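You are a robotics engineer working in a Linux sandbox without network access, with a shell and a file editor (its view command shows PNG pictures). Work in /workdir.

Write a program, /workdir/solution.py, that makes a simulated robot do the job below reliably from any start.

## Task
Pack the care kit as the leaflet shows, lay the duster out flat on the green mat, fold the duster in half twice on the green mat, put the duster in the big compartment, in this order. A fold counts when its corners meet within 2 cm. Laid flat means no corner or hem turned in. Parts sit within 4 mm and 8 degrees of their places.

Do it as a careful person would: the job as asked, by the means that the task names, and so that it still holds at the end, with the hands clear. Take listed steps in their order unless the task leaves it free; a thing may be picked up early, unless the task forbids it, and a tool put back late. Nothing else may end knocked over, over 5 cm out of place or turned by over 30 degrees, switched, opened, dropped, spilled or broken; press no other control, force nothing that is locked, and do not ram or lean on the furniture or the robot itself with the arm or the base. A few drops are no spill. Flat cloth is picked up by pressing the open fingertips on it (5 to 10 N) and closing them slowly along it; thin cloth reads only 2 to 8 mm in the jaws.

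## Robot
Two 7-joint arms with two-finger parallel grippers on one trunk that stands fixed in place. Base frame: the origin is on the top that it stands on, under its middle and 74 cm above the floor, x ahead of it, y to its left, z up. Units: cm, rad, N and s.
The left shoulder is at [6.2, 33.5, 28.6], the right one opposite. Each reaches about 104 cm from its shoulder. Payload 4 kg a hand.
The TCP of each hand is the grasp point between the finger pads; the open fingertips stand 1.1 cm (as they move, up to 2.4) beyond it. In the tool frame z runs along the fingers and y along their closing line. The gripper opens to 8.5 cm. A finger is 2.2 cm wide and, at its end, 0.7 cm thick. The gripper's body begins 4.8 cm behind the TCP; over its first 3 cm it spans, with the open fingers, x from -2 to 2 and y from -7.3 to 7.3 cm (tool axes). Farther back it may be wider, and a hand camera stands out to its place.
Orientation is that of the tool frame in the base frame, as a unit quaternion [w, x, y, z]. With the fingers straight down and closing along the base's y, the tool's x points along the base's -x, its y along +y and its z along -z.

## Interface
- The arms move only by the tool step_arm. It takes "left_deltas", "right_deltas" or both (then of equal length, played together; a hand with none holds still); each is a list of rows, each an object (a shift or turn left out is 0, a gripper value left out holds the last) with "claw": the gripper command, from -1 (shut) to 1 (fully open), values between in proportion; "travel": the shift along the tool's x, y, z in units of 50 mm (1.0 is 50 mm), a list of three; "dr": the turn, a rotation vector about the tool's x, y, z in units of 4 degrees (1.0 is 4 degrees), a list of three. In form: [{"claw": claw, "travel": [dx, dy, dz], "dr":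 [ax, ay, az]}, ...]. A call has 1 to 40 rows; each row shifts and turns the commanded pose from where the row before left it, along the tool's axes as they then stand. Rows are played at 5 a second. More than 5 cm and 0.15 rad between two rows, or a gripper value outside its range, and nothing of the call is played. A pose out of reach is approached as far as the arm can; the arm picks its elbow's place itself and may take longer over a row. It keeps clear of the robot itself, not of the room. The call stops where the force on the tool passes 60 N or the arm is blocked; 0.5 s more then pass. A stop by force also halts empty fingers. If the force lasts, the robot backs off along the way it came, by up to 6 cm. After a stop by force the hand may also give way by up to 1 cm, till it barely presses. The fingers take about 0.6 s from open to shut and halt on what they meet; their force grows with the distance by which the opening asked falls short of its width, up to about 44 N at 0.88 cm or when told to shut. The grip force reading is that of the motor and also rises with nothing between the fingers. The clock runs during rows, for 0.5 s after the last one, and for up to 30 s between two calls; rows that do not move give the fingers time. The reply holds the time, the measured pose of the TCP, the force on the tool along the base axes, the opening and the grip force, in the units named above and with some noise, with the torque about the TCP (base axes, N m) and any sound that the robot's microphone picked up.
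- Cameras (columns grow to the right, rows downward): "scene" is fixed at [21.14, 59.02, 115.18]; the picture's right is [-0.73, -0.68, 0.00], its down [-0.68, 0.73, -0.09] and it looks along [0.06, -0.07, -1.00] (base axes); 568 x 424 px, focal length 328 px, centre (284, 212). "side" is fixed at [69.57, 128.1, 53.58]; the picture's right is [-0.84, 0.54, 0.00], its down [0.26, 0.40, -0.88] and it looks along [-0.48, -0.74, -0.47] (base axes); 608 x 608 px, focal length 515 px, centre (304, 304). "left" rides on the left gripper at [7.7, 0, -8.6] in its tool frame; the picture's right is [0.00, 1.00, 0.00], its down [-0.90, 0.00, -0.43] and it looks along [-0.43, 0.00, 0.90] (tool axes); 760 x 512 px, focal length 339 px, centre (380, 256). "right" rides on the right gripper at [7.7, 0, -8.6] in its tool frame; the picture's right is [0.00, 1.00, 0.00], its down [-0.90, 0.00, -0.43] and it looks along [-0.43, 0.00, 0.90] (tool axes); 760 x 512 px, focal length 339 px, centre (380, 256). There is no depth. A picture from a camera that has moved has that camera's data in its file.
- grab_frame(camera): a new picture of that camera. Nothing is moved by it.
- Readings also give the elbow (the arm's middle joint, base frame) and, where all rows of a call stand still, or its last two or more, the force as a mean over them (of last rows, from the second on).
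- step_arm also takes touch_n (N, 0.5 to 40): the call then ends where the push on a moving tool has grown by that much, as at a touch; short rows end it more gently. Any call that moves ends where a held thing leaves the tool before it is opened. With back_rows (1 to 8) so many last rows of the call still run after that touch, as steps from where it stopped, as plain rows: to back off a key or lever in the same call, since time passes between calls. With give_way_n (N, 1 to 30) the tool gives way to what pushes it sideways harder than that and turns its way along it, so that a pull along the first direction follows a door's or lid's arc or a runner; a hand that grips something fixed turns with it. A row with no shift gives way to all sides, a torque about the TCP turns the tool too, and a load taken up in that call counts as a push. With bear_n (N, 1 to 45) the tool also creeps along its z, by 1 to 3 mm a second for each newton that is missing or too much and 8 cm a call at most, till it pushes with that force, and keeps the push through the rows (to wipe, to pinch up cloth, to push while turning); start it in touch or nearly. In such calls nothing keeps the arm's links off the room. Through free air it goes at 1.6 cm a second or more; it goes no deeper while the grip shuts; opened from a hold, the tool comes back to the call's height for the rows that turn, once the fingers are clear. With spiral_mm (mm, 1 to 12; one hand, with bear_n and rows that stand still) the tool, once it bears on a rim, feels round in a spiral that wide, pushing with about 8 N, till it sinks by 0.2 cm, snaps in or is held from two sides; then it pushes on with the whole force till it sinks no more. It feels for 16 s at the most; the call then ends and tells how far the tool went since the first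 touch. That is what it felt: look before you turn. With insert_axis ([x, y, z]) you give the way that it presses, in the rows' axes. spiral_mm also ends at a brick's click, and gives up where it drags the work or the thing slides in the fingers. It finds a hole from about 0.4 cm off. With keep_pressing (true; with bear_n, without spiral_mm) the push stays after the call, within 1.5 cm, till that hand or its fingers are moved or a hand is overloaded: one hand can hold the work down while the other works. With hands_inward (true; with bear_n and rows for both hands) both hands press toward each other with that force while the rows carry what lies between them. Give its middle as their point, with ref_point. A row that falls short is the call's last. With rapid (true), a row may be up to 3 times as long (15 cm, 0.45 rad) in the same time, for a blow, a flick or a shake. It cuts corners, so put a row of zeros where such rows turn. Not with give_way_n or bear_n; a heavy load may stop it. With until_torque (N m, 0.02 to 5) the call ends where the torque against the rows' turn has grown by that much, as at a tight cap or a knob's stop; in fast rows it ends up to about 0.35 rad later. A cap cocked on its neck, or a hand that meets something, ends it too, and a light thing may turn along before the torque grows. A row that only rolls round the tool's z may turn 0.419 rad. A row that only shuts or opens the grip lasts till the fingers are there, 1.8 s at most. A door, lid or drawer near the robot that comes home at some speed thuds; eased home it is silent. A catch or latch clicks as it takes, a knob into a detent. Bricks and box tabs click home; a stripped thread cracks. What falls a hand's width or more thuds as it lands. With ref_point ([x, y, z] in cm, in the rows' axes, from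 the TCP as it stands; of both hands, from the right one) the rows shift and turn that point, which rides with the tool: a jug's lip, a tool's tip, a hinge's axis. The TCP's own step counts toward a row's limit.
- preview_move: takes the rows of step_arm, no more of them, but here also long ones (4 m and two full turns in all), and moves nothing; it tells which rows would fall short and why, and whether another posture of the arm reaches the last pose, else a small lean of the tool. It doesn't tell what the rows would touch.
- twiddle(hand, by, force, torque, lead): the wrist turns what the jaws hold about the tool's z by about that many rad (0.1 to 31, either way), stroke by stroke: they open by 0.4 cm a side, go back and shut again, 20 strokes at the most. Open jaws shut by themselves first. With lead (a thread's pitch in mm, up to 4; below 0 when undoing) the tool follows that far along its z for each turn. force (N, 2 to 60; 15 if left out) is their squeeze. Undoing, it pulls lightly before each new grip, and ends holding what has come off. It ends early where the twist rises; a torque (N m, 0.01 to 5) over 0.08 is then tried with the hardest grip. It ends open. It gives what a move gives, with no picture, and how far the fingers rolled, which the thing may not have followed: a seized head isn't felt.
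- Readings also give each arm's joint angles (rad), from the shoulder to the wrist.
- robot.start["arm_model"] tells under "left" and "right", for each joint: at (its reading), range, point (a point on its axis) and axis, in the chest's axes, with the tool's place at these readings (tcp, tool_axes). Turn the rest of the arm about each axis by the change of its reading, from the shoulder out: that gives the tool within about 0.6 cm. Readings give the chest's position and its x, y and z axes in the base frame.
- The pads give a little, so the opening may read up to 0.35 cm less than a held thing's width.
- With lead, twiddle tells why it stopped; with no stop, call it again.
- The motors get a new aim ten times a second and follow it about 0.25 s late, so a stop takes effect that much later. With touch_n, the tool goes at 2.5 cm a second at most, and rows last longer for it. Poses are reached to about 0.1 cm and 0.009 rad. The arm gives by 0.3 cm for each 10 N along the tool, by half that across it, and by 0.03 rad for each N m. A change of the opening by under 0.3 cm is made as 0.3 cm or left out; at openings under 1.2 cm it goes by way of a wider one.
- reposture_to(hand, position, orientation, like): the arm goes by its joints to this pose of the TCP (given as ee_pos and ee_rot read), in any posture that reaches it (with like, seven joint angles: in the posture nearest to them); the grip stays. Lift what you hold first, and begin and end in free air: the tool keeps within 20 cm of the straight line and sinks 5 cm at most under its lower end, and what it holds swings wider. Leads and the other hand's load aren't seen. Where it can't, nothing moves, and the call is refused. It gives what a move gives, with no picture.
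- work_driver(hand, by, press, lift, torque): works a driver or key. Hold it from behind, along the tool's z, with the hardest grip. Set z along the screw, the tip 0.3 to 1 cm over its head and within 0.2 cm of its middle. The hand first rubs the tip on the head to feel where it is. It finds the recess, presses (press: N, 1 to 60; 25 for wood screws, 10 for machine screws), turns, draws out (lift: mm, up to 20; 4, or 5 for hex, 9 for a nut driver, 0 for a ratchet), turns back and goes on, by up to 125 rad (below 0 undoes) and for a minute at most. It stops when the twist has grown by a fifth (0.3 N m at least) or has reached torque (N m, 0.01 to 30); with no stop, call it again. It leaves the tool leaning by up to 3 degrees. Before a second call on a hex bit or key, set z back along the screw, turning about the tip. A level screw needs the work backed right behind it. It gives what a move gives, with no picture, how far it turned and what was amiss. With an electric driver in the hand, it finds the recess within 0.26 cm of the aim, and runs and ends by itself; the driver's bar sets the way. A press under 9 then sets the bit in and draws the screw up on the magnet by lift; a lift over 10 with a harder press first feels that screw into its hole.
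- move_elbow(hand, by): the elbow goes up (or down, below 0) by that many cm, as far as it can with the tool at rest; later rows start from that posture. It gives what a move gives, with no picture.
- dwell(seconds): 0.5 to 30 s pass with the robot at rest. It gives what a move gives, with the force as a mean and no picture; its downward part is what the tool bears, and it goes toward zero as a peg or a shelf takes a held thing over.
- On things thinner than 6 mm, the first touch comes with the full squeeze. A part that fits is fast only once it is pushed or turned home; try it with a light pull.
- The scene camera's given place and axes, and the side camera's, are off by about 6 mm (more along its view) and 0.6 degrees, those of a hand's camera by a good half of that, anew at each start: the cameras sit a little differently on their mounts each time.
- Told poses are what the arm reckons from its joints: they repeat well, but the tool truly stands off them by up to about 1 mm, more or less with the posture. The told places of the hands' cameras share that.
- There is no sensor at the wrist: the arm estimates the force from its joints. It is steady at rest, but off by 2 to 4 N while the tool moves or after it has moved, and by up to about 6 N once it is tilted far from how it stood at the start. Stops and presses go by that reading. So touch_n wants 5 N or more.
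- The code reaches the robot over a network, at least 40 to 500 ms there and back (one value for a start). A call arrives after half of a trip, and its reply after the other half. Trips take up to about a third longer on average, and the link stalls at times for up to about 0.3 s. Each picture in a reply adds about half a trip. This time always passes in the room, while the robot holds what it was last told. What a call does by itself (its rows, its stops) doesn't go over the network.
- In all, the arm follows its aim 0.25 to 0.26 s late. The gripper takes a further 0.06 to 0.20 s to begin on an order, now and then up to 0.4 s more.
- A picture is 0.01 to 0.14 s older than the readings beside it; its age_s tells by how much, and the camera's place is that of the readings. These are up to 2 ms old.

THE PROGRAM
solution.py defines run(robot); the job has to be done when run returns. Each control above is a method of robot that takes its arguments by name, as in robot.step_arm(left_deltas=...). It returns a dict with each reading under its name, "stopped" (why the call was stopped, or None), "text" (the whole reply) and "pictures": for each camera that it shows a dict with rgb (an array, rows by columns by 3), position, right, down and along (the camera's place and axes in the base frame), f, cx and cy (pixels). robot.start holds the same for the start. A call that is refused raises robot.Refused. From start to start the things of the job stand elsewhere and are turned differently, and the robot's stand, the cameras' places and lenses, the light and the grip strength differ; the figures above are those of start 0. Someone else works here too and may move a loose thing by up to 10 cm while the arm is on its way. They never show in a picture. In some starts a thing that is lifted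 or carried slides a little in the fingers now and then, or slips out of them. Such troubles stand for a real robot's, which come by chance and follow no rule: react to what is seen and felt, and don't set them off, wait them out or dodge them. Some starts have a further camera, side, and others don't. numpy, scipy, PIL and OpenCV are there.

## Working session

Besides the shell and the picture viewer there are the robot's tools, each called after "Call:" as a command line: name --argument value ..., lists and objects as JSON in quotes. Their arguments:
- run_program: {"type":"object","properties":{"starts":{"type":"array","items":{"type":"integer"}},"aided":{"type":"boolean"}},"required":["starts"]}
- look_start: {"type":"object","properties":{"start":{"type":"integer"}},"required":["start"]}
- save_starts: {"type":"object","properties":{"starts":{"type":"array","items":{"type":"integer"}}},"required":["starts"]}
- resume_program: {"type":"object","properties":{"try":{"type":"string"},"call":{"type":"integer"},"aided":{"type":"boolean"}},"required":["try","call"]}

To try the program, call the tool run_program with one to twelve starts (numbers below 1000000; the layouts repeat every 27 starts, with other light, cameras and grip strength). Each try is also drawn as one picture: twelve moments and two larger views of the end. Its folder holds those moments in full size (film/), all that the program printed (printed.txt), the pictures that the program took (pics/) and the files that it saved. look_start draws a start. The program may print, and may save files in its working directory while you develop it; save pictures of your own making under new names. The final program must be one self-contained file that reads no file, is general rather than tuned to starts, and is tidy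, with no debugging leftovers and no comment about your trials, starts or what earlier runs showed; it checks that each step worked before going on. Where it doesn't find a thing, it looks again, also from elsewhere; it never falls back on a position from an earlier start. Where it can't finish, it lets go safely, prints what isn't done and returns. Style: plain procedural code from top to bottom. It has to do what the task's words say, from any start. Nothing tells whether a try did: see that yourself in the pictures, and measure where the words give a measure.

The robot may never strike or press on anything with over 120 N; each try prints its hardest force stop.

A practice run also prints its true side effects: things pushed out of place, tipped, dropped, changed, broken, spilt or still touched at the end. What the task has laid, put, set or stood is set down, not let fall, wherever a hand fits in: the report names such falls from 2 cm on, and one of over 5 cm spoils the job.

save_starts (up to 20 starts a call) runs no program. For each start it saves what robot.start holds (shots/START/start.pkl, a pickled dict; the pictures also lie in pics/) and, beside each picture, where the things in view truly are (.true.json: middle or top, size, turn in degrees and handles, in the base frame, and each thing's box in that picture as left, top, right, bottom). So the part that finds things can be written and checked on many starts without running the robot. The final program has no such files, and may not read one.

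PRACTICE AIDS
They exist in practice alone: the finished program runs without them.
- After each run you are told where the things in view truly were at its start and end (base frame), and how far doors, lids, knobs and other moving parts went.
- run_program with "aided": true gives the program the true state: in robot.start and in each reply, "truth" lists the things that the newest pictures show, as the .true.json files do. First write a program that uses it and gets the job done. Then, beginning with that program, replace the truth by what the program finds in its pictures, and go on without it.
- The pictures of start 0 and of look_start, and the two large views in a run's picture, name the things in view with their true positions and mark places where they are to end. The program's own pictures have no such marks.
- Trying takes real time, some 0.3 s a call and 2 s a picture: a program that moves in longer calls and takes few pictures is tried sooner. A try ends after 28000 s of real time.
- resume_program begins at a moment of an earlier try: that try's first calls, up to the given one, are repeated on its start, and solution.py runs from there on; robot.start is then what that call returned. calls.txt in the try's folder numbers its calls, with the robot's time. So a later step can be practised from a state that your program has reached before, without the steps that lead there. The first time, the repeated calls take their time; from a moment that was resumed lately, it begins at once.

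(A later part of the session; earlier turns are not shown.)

```bash
cd /workdir; cat src/see.py src/kit.py
```

```text
# ---------------------------------------------------------------- pictures
# A colour is a range of hue in degrees, one of saturation and one of brightness, with the bare table as white.
COLOURS = {"blue": (200, 245, 0.38, 1, 0.08, 9), "purple": (252, 310, 0.28, 1, 0.1, 9), "red": (-20, 12, 0.5, 1, 0.15, 9),
           "green": (98, 130, 0.33, 1, 0.2, 9), "lemon": (41, 98, 0.4, 1, 0.1, 9), "black": (170, 460, 0, 0.45, 0, 0.33),
           "bore": (0, 360, 0, 0.4, 0, 0.6), "steel": (170, 460, 0, 0.33, 0, 0.72), "mat": (115, 170, 0.25, 1, 0.08, 0.75),
           "table": (0, 360, 0, 0.25, 0.45, 9), "brown": (12, 52, 0.33, 1, 0.12, 9), "orange": (18, 48, 0.65, 1, 0.3, 9),
           "bright": (12, 52, 0.27, 1, 0.75, 9)}


def picture(hand="left"):
    shot = S["robot"].grab_frame(camera=hand)["pictures"][hand]
    keep(shot, hand)  # DEV
    S["last view"] = prepared(shot, hand, tool_place(measured(hand)), opening(hand))  # DEV
    return prepared(shot, hand, tool_place(measured(hand)), opening(hand))


def prepared(shot, camera, tool, gap):
    """A view: the picture with the bare table as white and the fingers blanked out, and its camera's place and axes."""
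    rgb = shot["rgb"].astype(np.float32)
    if camera not in S["white"]:
        px = rgb[::4, ::4].reshape(-1, 3) + 1
        pale = px[(px[:, 2] > 0.6 * px[:, 0]) & (px[:, 1] < 1.1 * px[:, 0]) & (px[:, 2] < 1.05 * px[:, 0])]
        S["white"][camera] = np.median(pale[pale.sum(1) > 0.7 * np.percentile(pale.sum(1), 95)], axis=0)
    img = rgb / S["white"][camera]
    told = np.array(shot["position"], float), np.column_stack([shot["right"], shot["down"], shot["along"]])
    view = dict(img=img, hsv=cv2.cvtColor(cv2.GaussianBlur(img, (0, 0), 0.7), cv2.COLOR_RGB2HSV), masks={}, told=told,
                f=shot["f"], centre=np.array([shot["cx"], shot["cy"]]) - 0.5)
    view = mounted(view, S["mount"].get(camera, np.zeros(6)))
    half, tip = gap / 2, fingertips(gap)
    finger = [(1.2, half, tip - 0.1), (1.2, half + 0.9, tip - 0.1), (1.2, half + 1.9, tip - 1.6), (1.2, half + 1.9, tip - 4), (1.2, half, tip - 4.3)]
    knuckle = [(1.5, half + 0.2, tip - 4.1), (1.5, half + 3.3, tip - 4.7), (1.5, half / 2 + 5.5, -5.6), (1.5, half / 2 + 0.3, -6)]
    for spots, side in itertools.product((finger, knuckle), (-1, 1)):
        uv = project(view, carried(tool, [(x * face, y * side, z) for x, y, z in spots for face in (-1, 1)]))
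        cv2.fillConvexPoly(img, cv2.convexHull(np.int32(uv)), (np.nan,) * 3)
    return view


def mounted(view, error):
    """The view with its camera shifted and turned on its mount by the six numbers of error."""
    at, R = view["told"]
    return dict(view, at=at + R @ error[:3], R=R @ rot(error[3:]))


def mask_of(view, colour):
    if colour not in view["masks"]:
        low, high, pale, rich, dark, bright = COLOURS[colour]
        hue, saturation, value = np.moveaxis(view["hsv"], -1, 0)
        inside = ((hue - low) % 360 <= high - low) & (saturation >= pale) & (saturation <= rich) & (value >= dark) & (value < bright)
        view["masks"][colour] = inside + 0 * view["img"][..., 0]
    return view["masks"][colour]


def project(view, points):
    d = (np.asarray(points, float) - view["at"]) @ view["R"]
    return view["centre"] + view["f"] * d[..., :2] / np.maximum(d[..., 2:], 1e-3)


def on_plane(view, uv, z):
    d = (np.asarray(uv, float) - view["centre"]) / view["f"]
    ray = np.concatenate([d, np.ones_like(d[..., :1])], -1) @ view["R"].T
    return view["at"] + ray * ((z - view["at"][2]) / ray[..., 2:])


def sample(img, uv):
    """Bilinear values at the pixel places; nan outside of the picture."""
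    uv = np.asarray(uv, np.float32)
    flat = uv.reshape(-1, uv.shape[-2], 2)
    out = cv2.remap(img, flat[..., 0], flat[..., 1], cv2.INTER_LINEAR, borderValue=(np.nan,) * 3)
    return out.reshape(uv.shape[:-1] + img.shape[2:])


def from_above(view, img, corner, size, z, cell):
    """An image of the view as a map of the plane at height z: rows run along x, columns along y."""
    x, y = np.meshgrid(*[corner[k] + cell * np.arange(int(size[k] / cell)) for k in (0, 1)], indexing="ij")
    return sample(img, project(view, np.dstack([x, y, np.full_like(x, z)])))


def edges_near(view, uv, normal, reach, colour=None):
    """The best edge within reach along each outward normal: where the colour ends or, with none, where a pocket's rim is."""
    steps = np.arange(-reach - 2, reach + 2.1, 0.5)
    line = uv[:, None] + steps[:, None] * normal[:, None]
    img = sample(view["img"], line)
    rise = img[:, 6:-2] - img[:, 2:-6]
    if colour is None:
        strength = rise[..., 0] - 2 * np.maximum(0, img[:, 8:, 2] - 0.75 * img[:, 8:, 0])
    elif colour == "bore":
        strength = rise[..., 2] * (img[:, :-8, 2] < 0.6)
    else:
        mask = sample(mask_of(view, colour), line)
        strength = np.linalg.norm(rise, axis=2) * mask[:, :-8] * (1 - mask[:, 8:])
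    strength = np.nan_to_num(strength)
    k = 1 + np.argmax(strength[:, 1:-1], axis=1)
    before, peak, after = [strength[np.arange(len(uv)), k + d] for d in (-1, 0, 1)]
    shift = steps[k + 4] + 0.25 * np.clip((after - before) / np.maximum(2 * peak - before - after, 1e-6), -1, 1)
    return uv + shift[:, None] * normal, peak > 0.08


def edge_fit(outlines, pixels, start, spread, reaches):
    """Varies the numbers, about as far as their spread allows, until a model's outlines lie on the pictures' edges.

    outlines(numbers) lists (view, model points, their outward normals in the picture, colour), and
    pixels(numbers, view, points) projects such points. Returns the numbers and the share of the outlines that was matched.
    """
    numbers = start = np.array(start, float)
    for reach in reaches:
        found, total = [], 0
        for view, points, normal, colour in outlines(numbers):
            uv = pixels(numbers, view, points)
            edge, good = edges_near(view, uv, normal, reach, colour)
            found.append((view, points[good], normal[good], edge[good]))
            total += np.sum(np.isfinite(sample(view["img"], uv)[:, 0]))

        def misfit(scaled):
            return np.concatenate([np.sum((pixels(start + scaled * spread, v, p) - e) * n, axis=1) for v, p, n, e in found] + [scaled])

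        fit = optimize.least_squares(misfit, (numbers - start) / spread, loss="soft_l1", f_scale=0.5, max_nfev=8)
        numbers = start + fit.x * spread
    return numbers, np.sum(np.abs(fit.fun[:-len(start)]) < 1.2) / max(total, 20)
# ---------------------------------------------------------------- the case and the parts
# A place is a 4 x 4 matrix. The case's x runs from the tray to the big compartment; a part's origin is the middle of its foot.
# A size is (length, width) for a rectangle and (diameter,) for a circle. A solid is (colour, middle, size, foot z, top z).
# A hold is the point between the fingertips, the hand's yaw on the part, the part's width there and the least height of the tips
# in the case. A part fits its pocket in so many ways, with this turn; a round one has none. Its rests are how it can lie.
CASE_SIZE, RIM_Z, TRAY_Z, FLOOR_Z, DIVIDER_X = np.array([33.0, 20.0]), 2.6, 1.8, 0.6, -3.25
COMPARTMENT = np.array([6.5, 0.0])
RESTS = {"upright": (0, 0, 0), "toppled": (0, np.pi / 2, 0), "on its side": (np.pi / 2, 0, 0), "flipped": (np.pi, 0, 0)}
ROUND = dict(turn=0, ways=0, rests=("upright", "toppled"))
PARTS = {
    "fret eraser": dict(pocket=(-6.95, -2.05), hole=(4.55, 2.55), height=2.8, turn=0, ways=2, rests=("upright", "toppled", "on its side"),
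                        holds=[((0, 0, 1.4), 0, 2.4, 2.0), ((0, 0, 1.65), np.pi / 2, 4.4, 2.7)],
                        solids=[("green", (0, 0), (4.32, 2.32), 0.06, 2.74)]),
    "string winder": dict(pocket=(-6.55, 5.35), hole=(4.95, 6.95), height=2.2, turn=-np.pi / 2, ways=1, patch=(1.3, -0.85),
                          rests=("upright", "on its side", "flipped"),
                          holds=[((1.89, -1.4, 1.0), 0, 1.9, 2.0), ((1.57, -1.4, 1.0), np.pi / 2, 3.6, 2.0)],
                          entry=[(0.3, 1.7, -0.12), (0.3, 0.75, -0.12), (-0.1, 0.72, -0.12), (-0.05, 0.3, -0.06)],
                          solids=[("blue", (1.89, -1.4), (2.86, 1.79), 0.18, 2.1), ("blue", (0.17, 0.03), (0.72, 4.24), 0.27, 2.1),
                                  ("black", (-1.79, 1.53), (2.89, 1.44), 0.31, 1.99)]),
    "steel slide": dict(ROUND, pocket=(-6.95, -7.05), hole=(2.55,), height=5.5, holds=[((0, 0, 3.0), 0, 2.4, 2.7)],
                        solids=[("bore", (0, 0), (1.88,), 5.5, 5.5), (None, (0, 0), (2.4,), 0, 5.5)], lying=[("steel", (0, 0), (2.0,), 0, 5.5)]),
    "pick tin": dict(ROUND, pocket=(-12.95, 6.45), hole=(4.75,), height=3.0, holds=[((0, 0, 1.7), 0, 4.65, 2.7)],
                     rests=("upright", "toppled", "flipped"), solids=[("red", (0, 0), (4.6,), 2.15, 2.97), (None, (0, 0), (4.5,), 0, 2.15)]),
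    "cleaner bottle": dict(ROUND, pocket=(-12.95, -7.15), hole=(3.35,), height=8.5, holds=[((0, 0, 3.7), 0, 3.2, 2.7)],
                           solids=[("blue", (0, 0), (1.86,), 7.05, 8.45), ("blue", (0, 0), (3.2,), 1.6, 5.4),
                                   (None, (0, 0), (3.1,), 5.6, 6.2), (None, (0, 0), (3.1,), 0, 1.6)]),
    "lemon oil bottle": dict(ROUND, pocket=(-12.95, -2.75), hole=(2.75,), height=7.5, holds=[((0, 0, 2.9), 0, 2.6, 2.7)],
                             solids=[("lemon", (0, 0), (2.56,), 0.08, 5.2), (None, (0, 0), (2.1,), 5.3, 5.9), ("black", (0, 0), (1.8,), 6.0, 7.45)]),
    "string wax stick": dict(ROUND, pocket=(-12.95, 1.35), hole=(2.15,), height=6.4, holds=[((0, 0, 3.5), 0, 2.0, 2.7)],
                             solids=[("purple", (0, 0), (1.93,), 0.08, 6.34)]),
}


def border(middle, size, z, count=24):
    """Points around a circle or a rectangle at the height z, counter-clockwise."""
    around = heading(np.pi / 4 + np.arange(count) * 2 * np.pi / count).T
    if len(size) == 2:
        around /= np.abs(around).max(1, keepdims=True)
    return np.c_[middle + around * size / 2, np.full(count, z)]


def corners_of(solid, sunk=0):
    _, middle, size, foot, top = solid
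    return np.vstack([border(middle, size, z, 24 if len(size) == 1 else 4) for z in (max(foot, sunk), top)])


def outward(along):
    """Normals of an outline that runs clockwise on the screen."""
    return along[:, ::-1] * [1, -1] / (np.linalg.norm(along, axis=1, keepdims=True) + 1e-9)


def fit_case(views, case, calibrate=False):
    """Fits the pockets' rims: the case's place, the left camera's error and the share that was matched."""
    rims = [border(part["pocket"], part["hole"], TRAY_Z, 32) for part in PARTS.values()]
    points = np.vstack([(r + np.roll(r, 1, 0)) / 2 for r in rims])
    along = np.vstack([np.roll(r, 1, 0) - r for r in rims])

    def pixels(numbers, view, points):
        return project(mounted(view, numbers[3:]) if calibrate else view, carried(flat_place(numbers, 0, numbers[2]), points))

    def outlines(numbers):
        return [(v, points, outward(pixels(numbers, v, points + along / 10) - pixels(numbers, v, points)), None) for v in views]

    start = np.r_[case[:2, 3], bearing(case[:, 0]), [0] * 6 * calibrate]
    spread = np.r_[1, 1, 0.02, [0.4, 0.4, 0.4, 0.007, 0.007, 0.007] * calibrate]
    numbers, share = edge_fit(outlines, pixels, start, spread, (14, 7, 4, 2) if calibrate else (8, 3, 2))
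    return flat_place(numbers, 0, numbers[2]), numbers[3:], share


def search_case(view):
    """The rough place of the case, from the pattern of the tray's pockets, or None."""
    cell, corner = 0.3, view["at"][:2] - 45
    cork = np.nan_to_num(from_above(view, view["img"][..., 0] - view["img"][..., 2], corner, (90, 90), TRAY_Z, cell))
    middle = np.mean([p["pocket"] for p in PARTS.values()], axis=0)
    best = (0.45, None)
    for yaw in np.radians(np.arange(0, 360, 4)):
        pattern, used = np.ones((81, 81), np.float32), np.zeros((81, 81), np.float32)
        shapes = [(used, 1, (-9.6, 0), (12.4, 18.6))] + [(pattern, 0, p["pocket"], p["hole"]) for p in PARTS.values()]
        for canvas, value, at, size in shapes:
            ring = carried(flat_place((0, 0), 0, yaw), border(at - middle, size, 0))
            cv2.fillPoly(canvas, [np.int32(ring[:, 1::-1] / cell + 40.5)], value)
        pattern = (pattern - pattern[used > 0].mean()) * used
        match = cv2.matchTemplate(cork, pattern / np.sum(pattern ** 2), cv2.TM_CCORR) / 0.2
        if match.max() > best[0]:
            spot = corner + cell * (np.array(np.unravel_index(match.argmax(), match.shape)) + 40)
            best = match.max(), flat_place(spot, 0, yaw) @ flat_place(-middle, 0, 0)
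    S["match"] = best[0]  # DEV
    return best[1]


def pocket_place(name):
    return S["case"] @ flat_place(PARTS[name]["pocket"], FLOOR_Z, PARTS[name]["turn"])


def upright(place):
    return place[2, 2] > 0.85


def solids_of(name, standing):
    """The part's solids; the slide, a mirror, looks different when it lies."""
    return PARTS[name]["solids"] if standing else PARTS[name].get("lying", PARTS[name]["solids"])


def lowest(name, place):
    return min(carried(place, corners_of(solid))[:, 2].min() for solid in PARTS[name]["solids"])


def silhouettes(name, place, views):
    """For each view and coloured solid of the part: points of its free outline, their normals in the picture and its colour."""
    solids, out = solids_of(name, upright(place)), []
    sunk = TRAY_Z - place[2, 3] if "case" in S and np.linalg.norm((place - pocket_place(name))[:3, 3]) < 0.8 else 0
    corners = [corners_of(solid, sunk) for solid in solids]
    for view in views:
        flat = [project(view, carried(place, c)).astype(np.float32) for c in corners]
        hulls = [cv2.convexHull(uv, returnPoints=False).ravel() for uv in flat]
        for i, (colour, _, _, _, top) in enumerate(solids):
            if colour is None:
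                continue
            hull = np.r_[hulls[i], hulls[i][0]]
            sides = np.diff(flat[i][hull], axis=0)
            run = np.r_[0, np.cumsum(np.linalg.norm(sides, axis=1) + 1e-6)]
            at = (np.arange(32) + 0.5) * run[-1] / 32
            points = np.column_stack([np.interp(at, run, c) for c in corners[i][hull].T])
            normal = outward(sides[np.searchsorted(run, at) - 1])
            outside = project(view, carried(place, points)) + 1.5 * normal
            free = np.ones(32, bool)
            for k, solid in enumerate(solids):
                if k != i and (solid[4] > top or solid[0] == colour and solid[4] == top or not upright(place)):
                    ring = flat[k][hulls[k]]
                    free &= np.any(np.sum((outside[:, None] - ring) * outward(np.roll(ring, -1, 0) - ring), axis=2) > 0, axis=1)
            if free.any():
                out.append((view, points[free], normal[free], colour))
    return out


def fit_part(name, place, views, spread, reach=10):
    """Fits the part's outline, shifting and turning it along the base's axes by about the spread: its place and the matched share."""
    def moved(numbers):
        change = place_of(numbers)
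        change[:3, 3] += place[:3, 3] - change[:3, :3] @ place[:3, 3]
        return change @ place

    numbers, share = edge_fit(lambda n: silhouettes(name, moved(n), views), lambda n, view, points: project(view, carried(moved(n), points)),
                              np.zeros(6), np.maximum(spread, 1e-4), (reach, 4, 2))
    return moved(numbers), share


def likeness(name, place, views, slack=0.2):
    """How well the part's colours fill its outlines at this place and stop there, from -1 to 1."""
    marks = [[]]
    for view, points, normal, colour in silhouettes(name, place, views):
        uv = project(view, carried(place, points))
        margin = max(3.2, slack * view["f"] / np.linalg.norm(place[:3, 3] - view["at"]))
        if colour == "bore":
            inner, ring, outer = [sample(view["img"], uv + k * margin * normal)[:, 2] for k in (-1, 0.5, 1.5)]
            marks.append(np.clip(3 - 4 * inner / (np.fmax(ring, outer) + 1e-3), 0, 1) * np.clip(ring * 5, 0, 1))
        else:
            marks.append(sample(mask_of(view, colour), uv - margin * normal) - sample(mask_of(view, colour), uv + margin * normal))
    marks = np.concatenate(marks)
    return np.nansum(marks) / (np.isfinite(marks).sum() + 8)


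def patches_of(solid, view):
    """The middles of the patches in the view that have the solid's colour and about its size."""
    colour, _, size, foot, top = solid
    _, _, boxes, centres = cv2.connectedComponentsWithStats(np.uint8(mask_of(view, colour) > 0))
    spots = on_plane(view, centres[1:], (foot + top) / 2) - view["at"]
    seen = boxes[1:, 4] * (spots @ view["R"][:, 2] / view["f"]) ** 2 / (size[0] * size[-1])
    return centres[1:][(seen > 0.3) & (seen < 8) & (np.linalg.norm(spots, axis=1) < 70)]


def crossings(patches):
    """The points over the table at which the lines of sight to patches in different views meet."""
    heights, points = np.arange(0.5, 9.5, 0.25)[:, None], []
    for (one, uv), (another, other_uv) in itertools.combinations(patches, 2):
        if one is not another:
            rays = on_plane(one, uv, heights), on_plane(another, other_uv, heights)
            gaps = np.linalg.norm(rays[0] - rays[1], axis=1)
            point = np.mean(rays, axis=0)[gaps.argmin()]
            if gaps.min() < 1.2 and all(np.linalg.norm(point - known) > 0.6 for known in points):
                points.append(point)
    return points


def middle_of(name, place):
    return carried(place, (0, 0, PARTS[name]["height"] / 2))


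def search_part(name, views, fallen):
    """The part's place, or None. It is taken to stand on the table unless it may have fallen."""
    part, best = PARTS[name], (0.4, None)
    taken = [middle_of(n, place) for n, place in S["parts"].items() if n != name]
    for rest in (None,) + (part["rests"] if fallen else ()):
        solid = solids_of(name, rest in (None, "upright"))[0]
        level = (solid[3] + solid[4]) / 2
        patches = [(view, uv) for view in views for uv in patches_of(solid, view)]
        points = crossings(patches) if rest else [on_plane(view, uv, level) for view, uv in patches]
        yaws = np.arange(0, 2 * np.pi, np.pi / 12) if part["ways"] or rest == "toppled" else [0]
        lie = place_of([0, 0, 0, *RESTS[rest or "upright"]]) @ flat_place(np.negative(part.get("patch", (0, 0))), -level, 0)
        seeds = [flat_place(point, point[2], yaw) @ lie for point in points for yaw in yaws]
        seeds = [s for s in seeds if lowest(name, s) < 4 and all(np.linalg.norm(middle_of(name, s) - spot) > 1.7 for spot in taken)]
        spread = [1, 1, 1, 0.2, 0.2, 0.3] if rest else [1, 1, 0, 0, 0, 0.3 * bool(part["ways"])]
        for seed in sorted(seeds, key=lambda seed: -likeness(name, seed, views, 0.4))[:5]:
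            place = fit_part(name, seed, views, spread, 14)[0]
            mark = likeness(name, place, views) - {None: 0, "upright": 0.05}.get(rest, 0.08)
            log("cand", name, rest, mark, off_truth(name, place)) if fallen else None  # DEV
            if mark > best[0] and -0.8 < lowest(name, place) < 4:
                best = mark, place
    S["share"] = best[0]  # DEV
    return best[1]
```

```bash
cd /workdir; cat src/pack.py; cat dev/common.py; cat dev/e25.py; cat dev/bench.py; cat dev/build.sh; cat dev/b2.py
```

```text
# ---------------------------------------------------------------- packing
CLEAR_Z, MAT_Z, MAT_HALF = 10.5, 0.2, 17.9


def fly(goal, hand="left", **options):
    """Takes the hand to the pose over everything on the table."""
    now = S["aim"][hand]
    return glide({hand: [raised(now, max(0, CLEAR_Z + 2.5 - now[2])), goal]}, step=4.9, **options)


def view_from(xy, z, yaw):
    fly(pose(xy, z, yaw))
    return picture()


def find_case():
    """Finds the case and, from its pockets seen from three sides, the error of the left camera's mount."""
    for shift, yaw in (((10, 31), 0), ((28, 38), -np.pi / 2), ((5, 52), -np.pi / 2), ((30, 15), -np.pi)):
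        views = [view_from(S["shoulder"]["left"][:2] + shift, 28, yaw)]
        case = search_case(views[0])
        if case is not None:
            middle = case[:2, 3]
            views += [view_from(middle + (-8, 15), 25, -np.pi / 2), view_from(middle + (6, 10), 21, -np.pi)]
            case, error, share = fit_case(views, case, calibrate=True)
            log("CASE", case[:2, 3], bearing(case[:, 0]) * 57.3, error[:3], error[3:] * 57.3, share, S["match"])  # DEV
            if share > 0.5:
                S["mount"]["left"], S["case"] = error, case
                return [mounted(view, error) for view in views]
    raise Unfinished("the case was not found")


def case_in(views):
    """Corrects the case's place by the views. Tells whether it is still about where it was."""
    case, _, share = fit_case(views, S["case"])
    log("case", share, (case - S["case"])[:2, 3])  # DEV
    if share > 0.2:
        S["case"] = case
    return share > 0.2


def note_parts(views, fallen=None):
    """Notes where the unpacked parts are. The slide comes last, as the dark ends of the others look like its bore."""
    for name in sorted(PARTS, key=lambda name: name == "steel slide"):
        place = None if name in S["packed"] else search_part(name, views, name == fallen)
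        if place is not None:
            S["parts"][name] = place
            log("found", name, S["share"], off_truth(name, place))  # DEV


def look_for(name, spots):
    """Looks at these spots, then all around the case, each time from three sides, until the part is seen."""
    S["parts"].pop(name, None)
    for spot in spots + [S["case"][:2, 3] + shift for shift in ((-5, 18), (0, 0), (14, 16), (-18, 12), (2, -22))]:
        views = [view_from(spot - 7 * heading(yaw), 23, yaw) for yaw in (-0.8, -2.3, -3.7)]
        note_parts(views, name)
        if name in S["parts"]:
            return
    raise Unfinished(f"the {name} was not found")


def obstacles(but):
    """Points on the case's walls and on the other parts."""
    walls = np.vstack([border((0, 0), CASE_SIZE - 0.4, RIM_Z, 160), np.linspace((DIVIDER_X, -10, RIM_Z), (DIVIDER_X, 10, RIM_Z), 30)])
    points = [carried(S["case"], walls)]
    for name, place in S["parts"].items():
        if name != but:
            points += [carried(place, border(middle, size, z)) for _, middle, size, *heights in PARTS[name]["solids"] for z in heights]
    return np.vstack(points)


def ground_at(point):
    """The height of what lies under the point: the tray, the big compartment's floor or the table."""
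    x, y, _ = carried(np.linalg.inv(S["case"]), point)
    return 0 if np.any(np.abs([x, y]) > CASE_SIZE / 2) else TRAY_Z if x < DIVIDER_X else FLOOR_Z


def room_for(p, gap, points):
    """The least distance between the points and the gripper that comes down to this pose."""
    x, y, z = np.abs(carried(np.linalg.inv(tool_place(p)), points) - [0, 0, 50]).T
    height = z - 50 + fingertips(gap)
    across = x - np.interp(height, [3, 4, 9, 10], [1.1, 2, 2, 4.3])
    along = y - np.interp(height, [0, 3, 5.5, 8], [gap / 2 + 0.8, gap / 2 + 1.5, gap / 2 + 3.6, gap / 8 + 6.2])
    return np.max([across, along, -height], axis=0).min()


def tips_at(point, yaw, lean, gap):
    """The pose with the middle of the fingertips at the point, leaned so that both tips are equally high."""
    p = pose(point, point[2], yaw, lean * heading(yaw))
    p[:3] -= fingertips(gap) * axes(p)[:, 2]
    return p


def yaw_on(place, hold):
    """The hand's yaw for the hold on a part at this place."""
    return bearing(place[:2, :2] @ heading(hold[1] + np.pi / 2)) - np.pi / 2


def plan_grasp(name, place, goal, holds, ways):
    """The best of the holds on the part, the pose for taking it and the hand's yaw at the goal."""
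    points, best = obstacles(name), (np.inf,)
    for rank, hold in enumerate(holds):
        own, width = yaw_on(place, hold), hold[2]
        tips = carried(place, hold[0])
        tips[2] = max(tips[2] - 0.6 * (not upright(place)), ground_at(tips) + 0.3)
        for lean, yaw in itertools.product((0, 0.08, -0.08, 0.16, -0.16, 0.3, -0.3), own + np.arange(-3, 2) * np.pi if ways else np.arange(-5.5, 1.2, 0.1)):
            if 8 * abs(lean) > best[0]:
                break
            turns = yaw_on(goal, hold) - own + np.arange(-4, 5) * 2 * np.pi / ways if ways else np.array([-np.pi / 2 - yaw])
            grasp = tips_at(tips, yaw, lean, width)
            ends = [tips_at(carried(goal, hold[0]), yaw + turn, lean, width) for turn in turns]
            hard = strain("left", np.array(ends + [grasp, raised(grasp, 9)]), S["aim"]["right"])
            k = np.argmin(hard[:-2] + 0.1 * np.abs(turns))
            toward_leaflet = max(0, S["case"][0, 3] - tips[0] - 14) / 10 * (1 + np.cos(yaw - 0.6))
            cost = (hard[k] + hard[-2] + 0.3 * hard[-1] + 8 * abs(lean) + 0.1 * abs(turns[k]) + toward_leaflet + 0.5 * rank
                    + 5 * max(0, 1.0 - room_for(grasp, width + 1.2, points)))
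            if cost < best[0]:
                best = cost, hold, grasp, ends[k][3]
    log("grasp", name, best, room_for(best[2], best[1][2] + 1.2, points))  # DEV
    return best[1:]


def seize(name, hold):
    """Shuts the fingers on the part. Returns its place in the tool's frame, or None if they hold nothing of its width."""
    grip(["left"], hold[2] - 0.8)
    log("gripped", name, opening("left"), S["reply"]["left_gripper_force"], force("left"))  # DEV
    inside = np.linalg.inv(tool_place(measured("left"))) @ S["parts"][name]
    inside[1, 3] -= carried(inside, hold[0])[1]
    return inside if abs(opening("left") - hold[2] + 0.05) < 0.4 else None


def take(name, goal, holds, ways):
    """Grips the part after a close look. Returns the hold, its place in the tool's frame and the yaw for the goal, or None."""
    hold, grasp, _ = plan_grasp(name, S["parts"][name], goal, holds, ways)
    fly(raised(grasp, CLEAR_Z + 2.3 - grasp[2]), gap=8.5)
    view = picture()
    place = fit_part(name, S["parts"][name], [view], [0.5, 0.5, 0, 0, 0, 0.1 * bool(ways)])[0]
    log("close look", name, likeness(name, place, [view]), off_truth(name, place))  # DEV
    if likeness(name, place, [view]) < 0.3:
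        return None
    S["parts"][name] = place
    hold, grasp, yaw = plan_grasp(name, place, goal, holds, ways)
    if not (move({"left": [raised(grasp, CLEAR_Z + 2.3 - grasp[2])]}, gap=hold[2] + 1.2) and move({"left": [grasp]}, touch_n=9)):
        return None
    inside = seize(name, hold)
    return None if inside is None else (hold, inside, yaw)


def pose_for(place, inside, yaw):
    """The hand's pose, at about this yaw, that has the held part at the place."""
    tool = place @ np.linalg.inv(inside)
    return pose_of(tool[:3, 3], tool[:3, :3], yaw)


def carry(name, inside, goal):
    """Carries the held part, no higher than needed, to over the goal pose. Tells whether it got there."""
    now, points = S["aim"]["left"], obstacles(name)
    near = distance.cdist(points[:, :2], np.linspace(now[:2], goal[:2], 30)).min(1)
    height = max(RIM_Z, np.max(points[:, 2] - np.interp(near, [5, 9, 10, 11], [0, 4, 4, 10]))) + 1.0
    return glide({"left": [raised(p, max(0, height - lowest(name, tool_place(p) @ inside))) for p in (now, goal)]}, step=3)


def holding(hold):
    return "left the tool" not in (S["reply"]["stopped"] or "") and abs(opening("left") - hold[2]) < 0.5


def set_on_mat(name, inside, goal):
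    """Lowers the held part at the goal pose until it touches the mat."""
    goal = raised(goal, MAT_Z - lowest(name, tool_place(goal) @ inside))
    if carry(name, inside, goal):
        move({"left": [raised(goal, 1.2)]}, touch_n=9)
        move({"left": [raised(goal, -0.3)]}, step=0.3, touch_n=6)


def release():
    """Opens the fingers a little, draws them off along themselves and lifts the hand."""
    grip(["left"], min(8.5, opening("left") + 0.9))
    back = S["aim"]["left"].copy()
    back[:3] -= 4 * axes(back)[:, 2]
    move({"left": [back, raised(back, max(0, CLEAR_Z + 2.5 - back[2]))]})
    grip(["left"], 8.5)


def in_hand(name, inside, view):
    """The held part's place in the tool's frame as the view shows it, also when it has slid; None if it is not seen there."""
    tool, turn = tool_place(measured("left")), 0.03 * bool(PARTS[name]["ways"])
    S["inside"] = inside  # DEV
    held, match = fit_part(name, tool @ inside, [view], [0.1, 0.1, 0, 0, 0, turn])
    slid, better = fit_part(name, tool @ inside, [view], [0.3, 0.3, 0.3, 0.1, 0.1, turn], 18)
    log("hover", name, match, better, off_truth(name, tool @ inside), off_truth(name, held), off_truth(name, slid))  # DEV
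    return None if max(match, better) < 0.25 else np.linalg.inv(tool) @ (slid if better > match + 0.2 else held)


def way_in(name, hold, inside, yaw):
    """The hand's poses from over the pocket down into it. The winder goes in with its knob first."""
    part, pocket = PARTS[name], pocket_place(name)
    own = bearing((axes(pose((0, 0), 0, yaw)) @ inside[:3, :3])[:, 0])
    seat = flat_place(pocket[:2, 3], FLOOR_Z, own + (wrap(bearing(pocket[:, 0]) - own, 2 * np.pi / part["ways"]) if part["ways"] else 0))
    way = [pose_for(seat @ place_of([shift, 0, z, 0, tilt, 0]), inside, yaw) for shift, z, tilt in part.get("entry", [(0, 1.7, 0)]) + [(0, -0.05, 0)]]
    return [raised(p, max(0, hold[3] - carried(tool_place(p), [(x, 0, fingertips(hold[2])) for x in (-1.1, 1.1)])[:, 2].min())) for p in way]


def insert(name, hold, inside, yaw):
    """Takes the held part to its pocket and lowers it in. Tells whether it sank; if it will not, it is set on the mat."""
    for _ in range(3):
        hover = raised(way_in(name, hold, inside, yaw)[-1], 2.3)
        if np.linalg.norm((hover - S["aim"]["left"])[:2]) > 1:
            carry(name, inside, hover)
        if holding(hold):
            move({"left": [hover]}, touch_n=9)
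        if not holding(hold):
            return False
        view = picture()
        seen = in_hand(name, inside, view)
        if seen is None:
            break
        inside = seen
        if not case_in([view]):
            find_case()
            continue
        way = way_in(name, hold, inside, yaw)
        move({"left": way[:1]})
        move({"left": way[1:]}, step=0.3, touch_n=6)
        log("down", name, measured("left")[:3] - way[-1][:3], force("left"))  # DEV
        if way[-1][2] + 0.4 < measured("left")[2] < way[0][2] and holding(hold):
            S["reply"] = S["robot"].step_arm(left_deltas=[{}] * 3, bear_n=8, spiral_mm=4, insert_axis=(-axes(S["aim"]["left"])[2]).tolist())
            S["aim"]["left"] = measured("left")
            log("spiral", name, measured("left")[:3] - way[-1][:3], force("left"))  # DEV
        if measured("left")[2] < way[-1][2] + 0.4 or not holding(hold):
            return holding(hold)
    set_on_mat(name, inside, pose(work_spot(), 0, yaw, hover[4:]))
    return False


def work_spot():
    return S["mat"] + (8, 5)


def stand_up(name):
    """One step with a part that has fallen over: it is laid on the free mat or, once there, turned a quarter toward upright."""
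    part, place = PARTS[name], S["parts"][name]
    point, angle, width, least = min(part["holds"][::-1], key=lambda hold: round(abs(place[2, :2] @ heading(hold[1] + np.pi / 2))))
    angle += np.pi * (place[:2, 2] @ heading(yaw_on(place, (point, angle))) < 0)
    hold = (point[0], point[1], 0.4 * part["height"]), angle, width, least
    tips, yaw, quarters = carried(place, hold[0]), wrap(yaw_on(place, hold)), 1 + (place[2, 2] < -0.7)

    def on_mat(quarters):
        tipped = flat_place(work_spot(), 2, -np.pi / 2) @ place_of([0, 0, 0, 0, quarters * np.pi / 2, 0])
        return tipped @ flat_place((0, 0), 0, -angle) @ flat_place(np.negative(point), -hold[0][2], 0)

    if np.linalg.norm(tips[:2] - work_spot()) > 6 or abs(yaw + np.pi / 2) > 0.6:
        held = take(name, on_mat(quarters), [hold], 1)
        if held:
            set_on_mat(name, held[1], pose_for(on_mat(quarters), *held[1:]))
        return
    grasp = tips_at(np.r_[tips[:2], max(tips[2], MAT_Z + 1.1)], yaw, -1.05, width)
    fly(raised(grasp, CLEAR_Z), gap=width + 1.6)
    raise_elbows()
    inside = seize(name, hold) if move({"left": [grasp]}, touch_n=9) else None
    if inside is not None:
        set_on_mat(name, inside, pose_for(on_mat(quarters - 1), inside, yaw))


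def sits(name):
    """Looks at the part's pocket from two sides and tells whether the part sits in it."""
    part, spot, yaw = PARTS[name], pocket_place(name)[:2, 3], S["aim"]["left"][3]
    views = [view_from(spot + shift, CLEAR_Z + 2.5, yaw) for shift in ((0, 0), (12, 0) - 4 * heading(yaw))]
    case_in(views)
    pocket = pocket_place(name)
    place = fit_part(name, pocket, views, [0.1, 0.1, 0.2, 0.05, 0.05, 0.03 * bool(part["ways"])])[0]
    off = np.linalg.norm(middle_of(name, place) - middle_of(name, pocket))
    log("sits", name, likeness(name, place, views), off, np.degrees(np.arccos(min(1, place[2, 2]))), off_truth(name, pocket))  # DEV
    return likeness(name, place, views) > 0.4 and off < 0.35 and place[2, 2] > np.cos(np.radians(7))


def pack(name):
    part, spots = PARTS[name], []
    for attempt in range(9):
        if attempt or name not in S["parts"]:
            look_for(name, spots)
        place = S["parts"][name]
        if np.linalg.norm((place - pocket_place(name))[:3, 3]) < 0.6 and sits(name):
            return
        raise_elbows()
        held = take(name, pocket_place(name), part["holds"], part["ways"]) if upright(place) else stand_up(name)
        sank = held and insert(name, *held)
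        spots = [S["aim"]["left"][:2]]
        release()
        if sank and sits(name):
            return
    raise Unfinished(f"the {name} is not in its pocket")


def pack_kit():
    S.update(parts={}, packed=[])
    note_parts(find_case())
    for name in PARTS:
        pack(name)
        S["parts"][name] = pocket_place(name)
        S["packed"].append(name)

import time
T0=time.time(); TR={}
def fmt(a):
    if isinstance(a,dict): return "{"+", ".join(f"{k}: {fmt(v)}" for k,v in a.items())+"}"
    if isinstance(a,(list,tuple,np.ndarray)): return "["+" ".join(fmt(v) for v in a)+"]"
    if isinstance(a,(float,np.floating)): return f"{a:.2f}"
    return str(a)
def log(*a):
    with open("log.txt","a") as f: f.write(f"[{S.get('calls',0)} t{S['reply'].get('clock',0):.0f} r{time.time()-T0:.0f}] "+" ".join(fmt(x) for x in a)+"\n")
def truth(name):
    return TR.get(name)
def dus(tag=""):
    d=truth("duster")
    if d: log("DUSTER",tag, d["own_corners"], d["lies_open"], "top", d["top_z"])
    return d
class Counted:
    def __init__(s,r): s.r=r; s.start=r.start; s.Refused=r.Refused; TR.update({t['name']:t for t in r.start.get('truth',[])})
    def __getattr__(s,n):
        f=getattr(s.r,n)
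        def g(*a,**k):
            S["calls"]=S.get("calls",0)+1
            r=f(*a,**k)
            for t in r.get("truth",[]): TR[t["name"]]=t
            return r
        return g
def snap(cam):
    return S["robot"].grab_frame(camera=cam)["pictures"][cam]
def show(name,ring,tips=(),chosen=None):
    import pickle
    S["nshow"]=S.get("nshow",0)+1; log("ROUND",S["nshow"],name)
    corner=np.array([0,S["mat"][1]-46]); c=0.2
    a,b=[from_above(v,v["img"],corner,(48,68),0.4,c) for v in S["last views"]]
    im=np.clip(np.nan_to_num(np.where(np.isnan(a),b,a),nan=.3)*190,0,255).astype(np.uint8)[:,:,::-1].copy()
    f=lambda p:tuple(int(round(x)) for x in ((np.array(p[:2])-corner)/c)[::-1])
    d=truth("duster")
    if ring is not None: cv2.polylines(im,[np.int32([f(p) for p in ring])],True,(255,255,255),1)
    if d:
        for i,p in enumerate(d["own_corners"]): cv2.putText(im,str(i),(f(p)[0]-4,f(p)[1]+4),0,0.4,(255,0,0),2)
    for t in tips: cv2.line(im,f(t["at"]),f(t["at"]-2*t["way"]),(0,0,0),1)
    for h,t in (chosen or {}).items(): cv2.circle(im,f(t["at"]),8,(0,0,255) if h=="right" else (255,255,0),2)
    if name in HANDS and "spot" in S: q=S["spot"]; w=heading(q[3]+np.pi/2)*1.8; cv2.line(im,f(tips_of(q)[:2]-w),f(tips_of(q)[:2]+w),(0,255,0),2)
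    cv2.putText(im,f"{S['nshow']} {name} {d and d['lies_open']}",(3,235),0,0.45,(255,255,255),1)
    cv2.imwrite(f"v{S['nshow']:02d}.png",im)
    with open("states.pkl","ab") as fh: pickle.dump(dict(n=S["nshow"],name=name,ring=ring,truth=d,chosen=chosen,k=S.get("nkeep"),left_at=S.get("creased"),call=S.get("calls")),fh)
def layout(robot):
    xs=[(1.6,77.1),(-5.5,83.9),(-3.2,95.6),(2.7,84.4),(12.6,87.4),(5.5,88.9),(30.4,88.5),(3.8,83.5),(13.5,88.6),(-13.5,83.5),(39.5,96.8),(9.3,88.3),(-8.9,90.9),(27.9,90.8),(12.9,91.8),(14.9,93.3),(21.3,96.2),(-9.0,88.7),(22.6,87.5),(16.6,86.4),(26.5,93.3),(6.6,95.7),(2.7,75.5),(14.5,95.4),(10.0,87.7),(40.3,96.0),(21.8,96.0)]
    return int(np.argmin(np.linalg.norm(np.array(xs)-truth("cleaner bottle")["centre"][:2],axis=1)))
def remarks():
    return " | ".join(t for t in S["reply"]["text"].split("\n") if t.split(":")[0] not in S["robot"].start and "joints allow" not in t)[:400]
def off_truth(name,place):
    t=truth(name)
    if t is None or place is None: return None
    return middle_of(name,place)-t["centre"], round(wrap(np.degrees(bearing(place[:,0]))-t["yaw"],90),1) if PARTS[name]["ways"] else "", "tilt %d/%s"%(np.degrees(np.arccos(min(1,place[2,2]))),t.get("tilt"))
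def keep(shot,hand):
    import pickle,inspect
    S["nkeep"]=S.get("nkeep",0)+1
    d={k:v for k,v in shot.items() if k!="rgb"}
    d.update(png=cv2.imencode(".png",shot["rgb"])[1],hand=hand,tool=tool_place(measured(hand)),gap=opening(hand),truth=dict(TR),mount=dict(S["mount"]),white=dict(S["white"]),case=S.get("case"),parts=dict(S.get("parts",{})),by=[f.function for f in inspect.stack()[2:5]],inside=S.get("inside"),mat=S.get("mat"),edge=S.get("edge"))
    pickle.dump(d,open(f"k{S['nkeep']:03d}.pkl","wb"))
def trace(x):
    import pickle
    with open("trace.pkl","ab") as f: pickle.dump((S.get("calls"),x),f)
def true_corners(): return np.array(truth("duster")["own_corners"])
def rel(tag):
    if truth("duster"): c=true_corners(); log("HOLD",tag,{h:(opening(h),np.sort(np.linalg.norm(c-tips_of(measured(h)),axis=1))[:2]) for h in HANDS})
def seen(ring,folds,taken):
    d=truth("duster")
    if d:
        c=true_corners(); log("SEEN",folds,int(taken),"open",d["lies_open"],"top",d["top_z"],"dist",distance.pdist(c[:,:2]),"z",c[:,2],"mid",c.mean(0)[:2]-S["mat"],c)
    if S["reply"]["clock"]>S.get("limit",1e9): show("end",ring); raise Unfinished("dev limit")
VARS=[dict(g1=5.0),dict(g1=3.8)]
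def run(robot):
    v=bench(robot,"053_start69")
    ring=look_at_duster(0.4,False); first_fold(box_of(ring))
    ring=look_at_duster(0.6,False); seen(ring,1,False); has_shape(ring,(SIDE,SIDE/2),2,1.6,2.2); show("f1",ring)
    second_fold(ring)
    ring=look_at_duster(1.0,False); seen(ring,2,False); has_shape(ring,(SIDE/2,SIDE/2),2,1.6,2.2); show("end",ring)
import os
def ticket():
    for k in range(999):
        try: os.mkdir(f"/tmp/bench/{k}"); return k
        except FileExistsError: pass
def bench(robot,run):
    import pickle,glob
    begin(Counted(robot))
    d=pickle.load(open(sorted(glob.glob(f"/workdir/runs/{run}/k*.pkl"))[-1],"rb")); S.update(mount=d["mount"],white=d["white"],mat=d["mat"],edge=d["edge"],case=d["case"])
    v=S["v"]=VARS[ticket()%len(VARS)]; log("VARIANT",v); dus("start"); return v
def true_box():
    c=true_corners()[:,:2]; k=np.argsort(bearing((c-c.mean(0)).T)); return c[k],k
def err(tag,pairs):
    c=true_corners(); log("ERR",tag,[np.r_[(c[a]-c[b])[:2],c[a][2],c[b][2]] for a,b in pairs],"open",truth("duster")["lies_open"],"top",truth("duster")["top_z"])
#!/bin/bash
# usage: build.sh experiment.py
cd /workdir; cat src/head.py src/motion.py src/see.py src/kit.py src/pack.py src/cloth.py dev/common.py "$@" > solution.py; python3 -c "import solution"
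"""b2.py RUN...: bench summary + close top views of the last two pictures"""
import sys; sys.path.insert(0,'/workdir/dev')
import off,glob,pickle,numpy as np,cv2
G=off.source('head','motion','see','kit','pack','cloth'); S=G['S']
T=[]
for d in sorted(sum([glob.glob(f'/workdir/runs/{r}_*') for r in sys.argv[1:]],[])):
    print('==',d.split('/')[-1])
    for l in open(d+'/log.txt'):
        b=l.split('] ',1)[1]
        if b.startswith(('VARIANT','pinched','HOLD','DUSTER','SEEN','shape','SHORT','ERR','stroked')) and not b.startswith('DUSTER start') and 'changed by as much' not in b: print('  ',b.strip()[:215])
    col=[]
    for f in sorted(glob.glob(d+'/k*.pkl'))[-2:]:
        v,k=off.kept(G,f); c=np.array(k['truth']['duster']['own_corners']); m=np.array(k['truth']['duster']['centre'][:2]) if 'centre' in k['truth']['duster'] else c.mean(0)[:2]
        im=G['from_above'](v,v['img'],m-12,(24,24),0.8,0.06); im=np.clip((np.nan_to_num(im)-.1)*230,0,255).astype(np.uint8)[:400,:400,::-1].copy()
        for i,p in enumerate(c): q=(p[:2]-m+12)/0.06; cv2.circle(im,(int(q[1]),int(q[0])),2,(255,0,0),-1)
        cv2.putText(im,d.split('/')[-1],(5,15),0,0.5,(255,255,255)); col.append(im)
    T.append(np.vstack(col))
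cv2.imwrite('/tmp/a.png',np.hstack(T))
```

```bash
cd /workdir; rm -rf /tmp/bench; mkdir -p /tmp/bench; dev/build.sh dev/bench.py dev/e25.py
```

```text
(no output)
```

Call:
resume_program --try "053_start69" --call 76 --aided true

```text
start 69: the program ran to its end; ended at 296 s after 37 calls; force stops 0; side effects: none; picture: runs/058_start69/film.png
truly, at the start (base frame, cm): string wax stick middle [38.3, 95.4, 3.2], turned -72.0 degrees; cleaner bottle middle [14.9, 93.3, 4.3], turned -63.0 degrees; lemon oil bottle middle [32.1, 96.5, 3.8], turned -33.0 degrees; pick tin middle [21.6, 90.6, 1.5], turned 92.0 degrees; steel slide middle [42.4, 93.7, 2.8], turned -101.0 degrees; fret eraser middle [29.2, 87.5, 1.4], turned 90.0 degrees; string winder middle [35.4, 88.4, 1.1], turned -96.0 degrees; duster middle [24.1, 12.3, 2.4], its own corners [[15.9, 10.9, 0.9], [20.9, 14.6, 0.1], [30.1, 19.1, 0.1], [20.8, 4.0, 0.1]], 19% lying open; green mat top [22.7, 43.0, 0.2], turned 90.0 degrees; big compartment top [30.2, 72.5, 0.6], turned 90.0 degrees; leaflet middle [-8.6, 69.6, 13.3], turned 77.0 degrees; care case middle [23.7, 72.5, 1.3], turned 90.0 degrees; folded teal t-shirt middle [25.0, -12.5, 3.1], turned 91.0 degrees; folded teal t-shirt middle [24.7, -12.9, 1.0], turned 89.0 degrees
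truly, at the end (base frame, cm): string wax stick middle [38.3, 95.4, 3.2], turned -72.0 degrees; cleaner bottle middle [14.9, 93.3, 4.3], turned -63.0 degrees; lemon oil bottle middle [32.1, 96.5, 3.8], turned -33.0 degrees; pick tin middle [21.6, 90.6, 1.5], turned 92.0 degrees; steel slide middle [42.4, 93.7, 2.8], turned -101.0 degrees; fret eraser middle [29.2, 87.5, 1.4], turned 90.0 degrees; string winder middle [35.4, 88.4, 1.1], turned -96.0 degrees; duster middle [25.2, 35.3, 0.7], its own corners [[17.6, 42.2, 0.9], [18.7, 42.5, 0.3], [18.4, 42.3, 0.4], [18.3, 41.9, 0.6]], 25% lying open; green mat top [22.7, 43.0, 0.2], turned 90.0 degrees; big compartment top [30.2, 72.5, 0.6], turned 90.0 degrees; folded teal t-shirt middle [25.0, -12.5, 3.1], turned 91.0 degrees; folded teal t-shirt middle [24.7, -12.9, 1.0], turned 89.0 degrees
```

```bash
cd /workdir; python3 dev/b2.py 058
```

```text
== 058_start69
   VARIANT {g1: 5.00}
   pinched {left: [0.24 7.40 0.21], right: [0.24 6.80 0.24]}
   HOLD lifted {left: [0.24 [12.76 13.15]], right: [0.24 [12.92 13.16]]}
   DUSTER laid [[24.10 26.00 0.40] [24.20 55.80 0.70] [24.60 56.20 0.30] [24.40 26.50 0.30]] 0.50 top 2.80
   DUSTER laid [[48.00 42.30 -1.10] [18.40 42.40 0.30] [17.90 42.20 0.30] [47.40 42.00 0.30]] 0.51 top 2.50
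   SEEN 1 0 open 0.50 top 0.90 dist [29.10 29.60 0.32 0.54 29.00 29.50] z [-1.80 0.30 0.30 0.20] mid [10.18 -0.73] [[47.50 42.30 -1.80] [18.40 42.40 0.30] [17.90 42.20 0.30] [47.40 42.00 0.20]]
   shape? [29.80 14.90] 0.94 1.00 [-1.08 -0.57 -0.79 -0.33] [0.22 0.75 0.66 0.51]
   HOLD corners {left: [0.24 [2.04 2.36]], right: [0.24 [11.83 11.98]]}
   DUSTER held [[18.20 41.80 3.40] [18.70 42.50 0.30] [18.40 42.30 0.40] [19.40 41.80 2.90]] 0.25 top 3.50
   SEEN 2 0 open 0.25 top 2.50 dist [1.14 0.81 0.76 0.36 0.72 0.41] z [0.90 0.30 0.40 0.60] mid [-4.37 -0.72] [[17.60 42.20 0.90] [18.70 42.50 0.30] [18.40 42.30 0.40] [18.30 41.90 0.60]]
   shape? [14.90 14.90] 0.98 1.00 [-0.03 0.52 -0.58 -0.39] [0.20 0.36 0.36 0.00]
```

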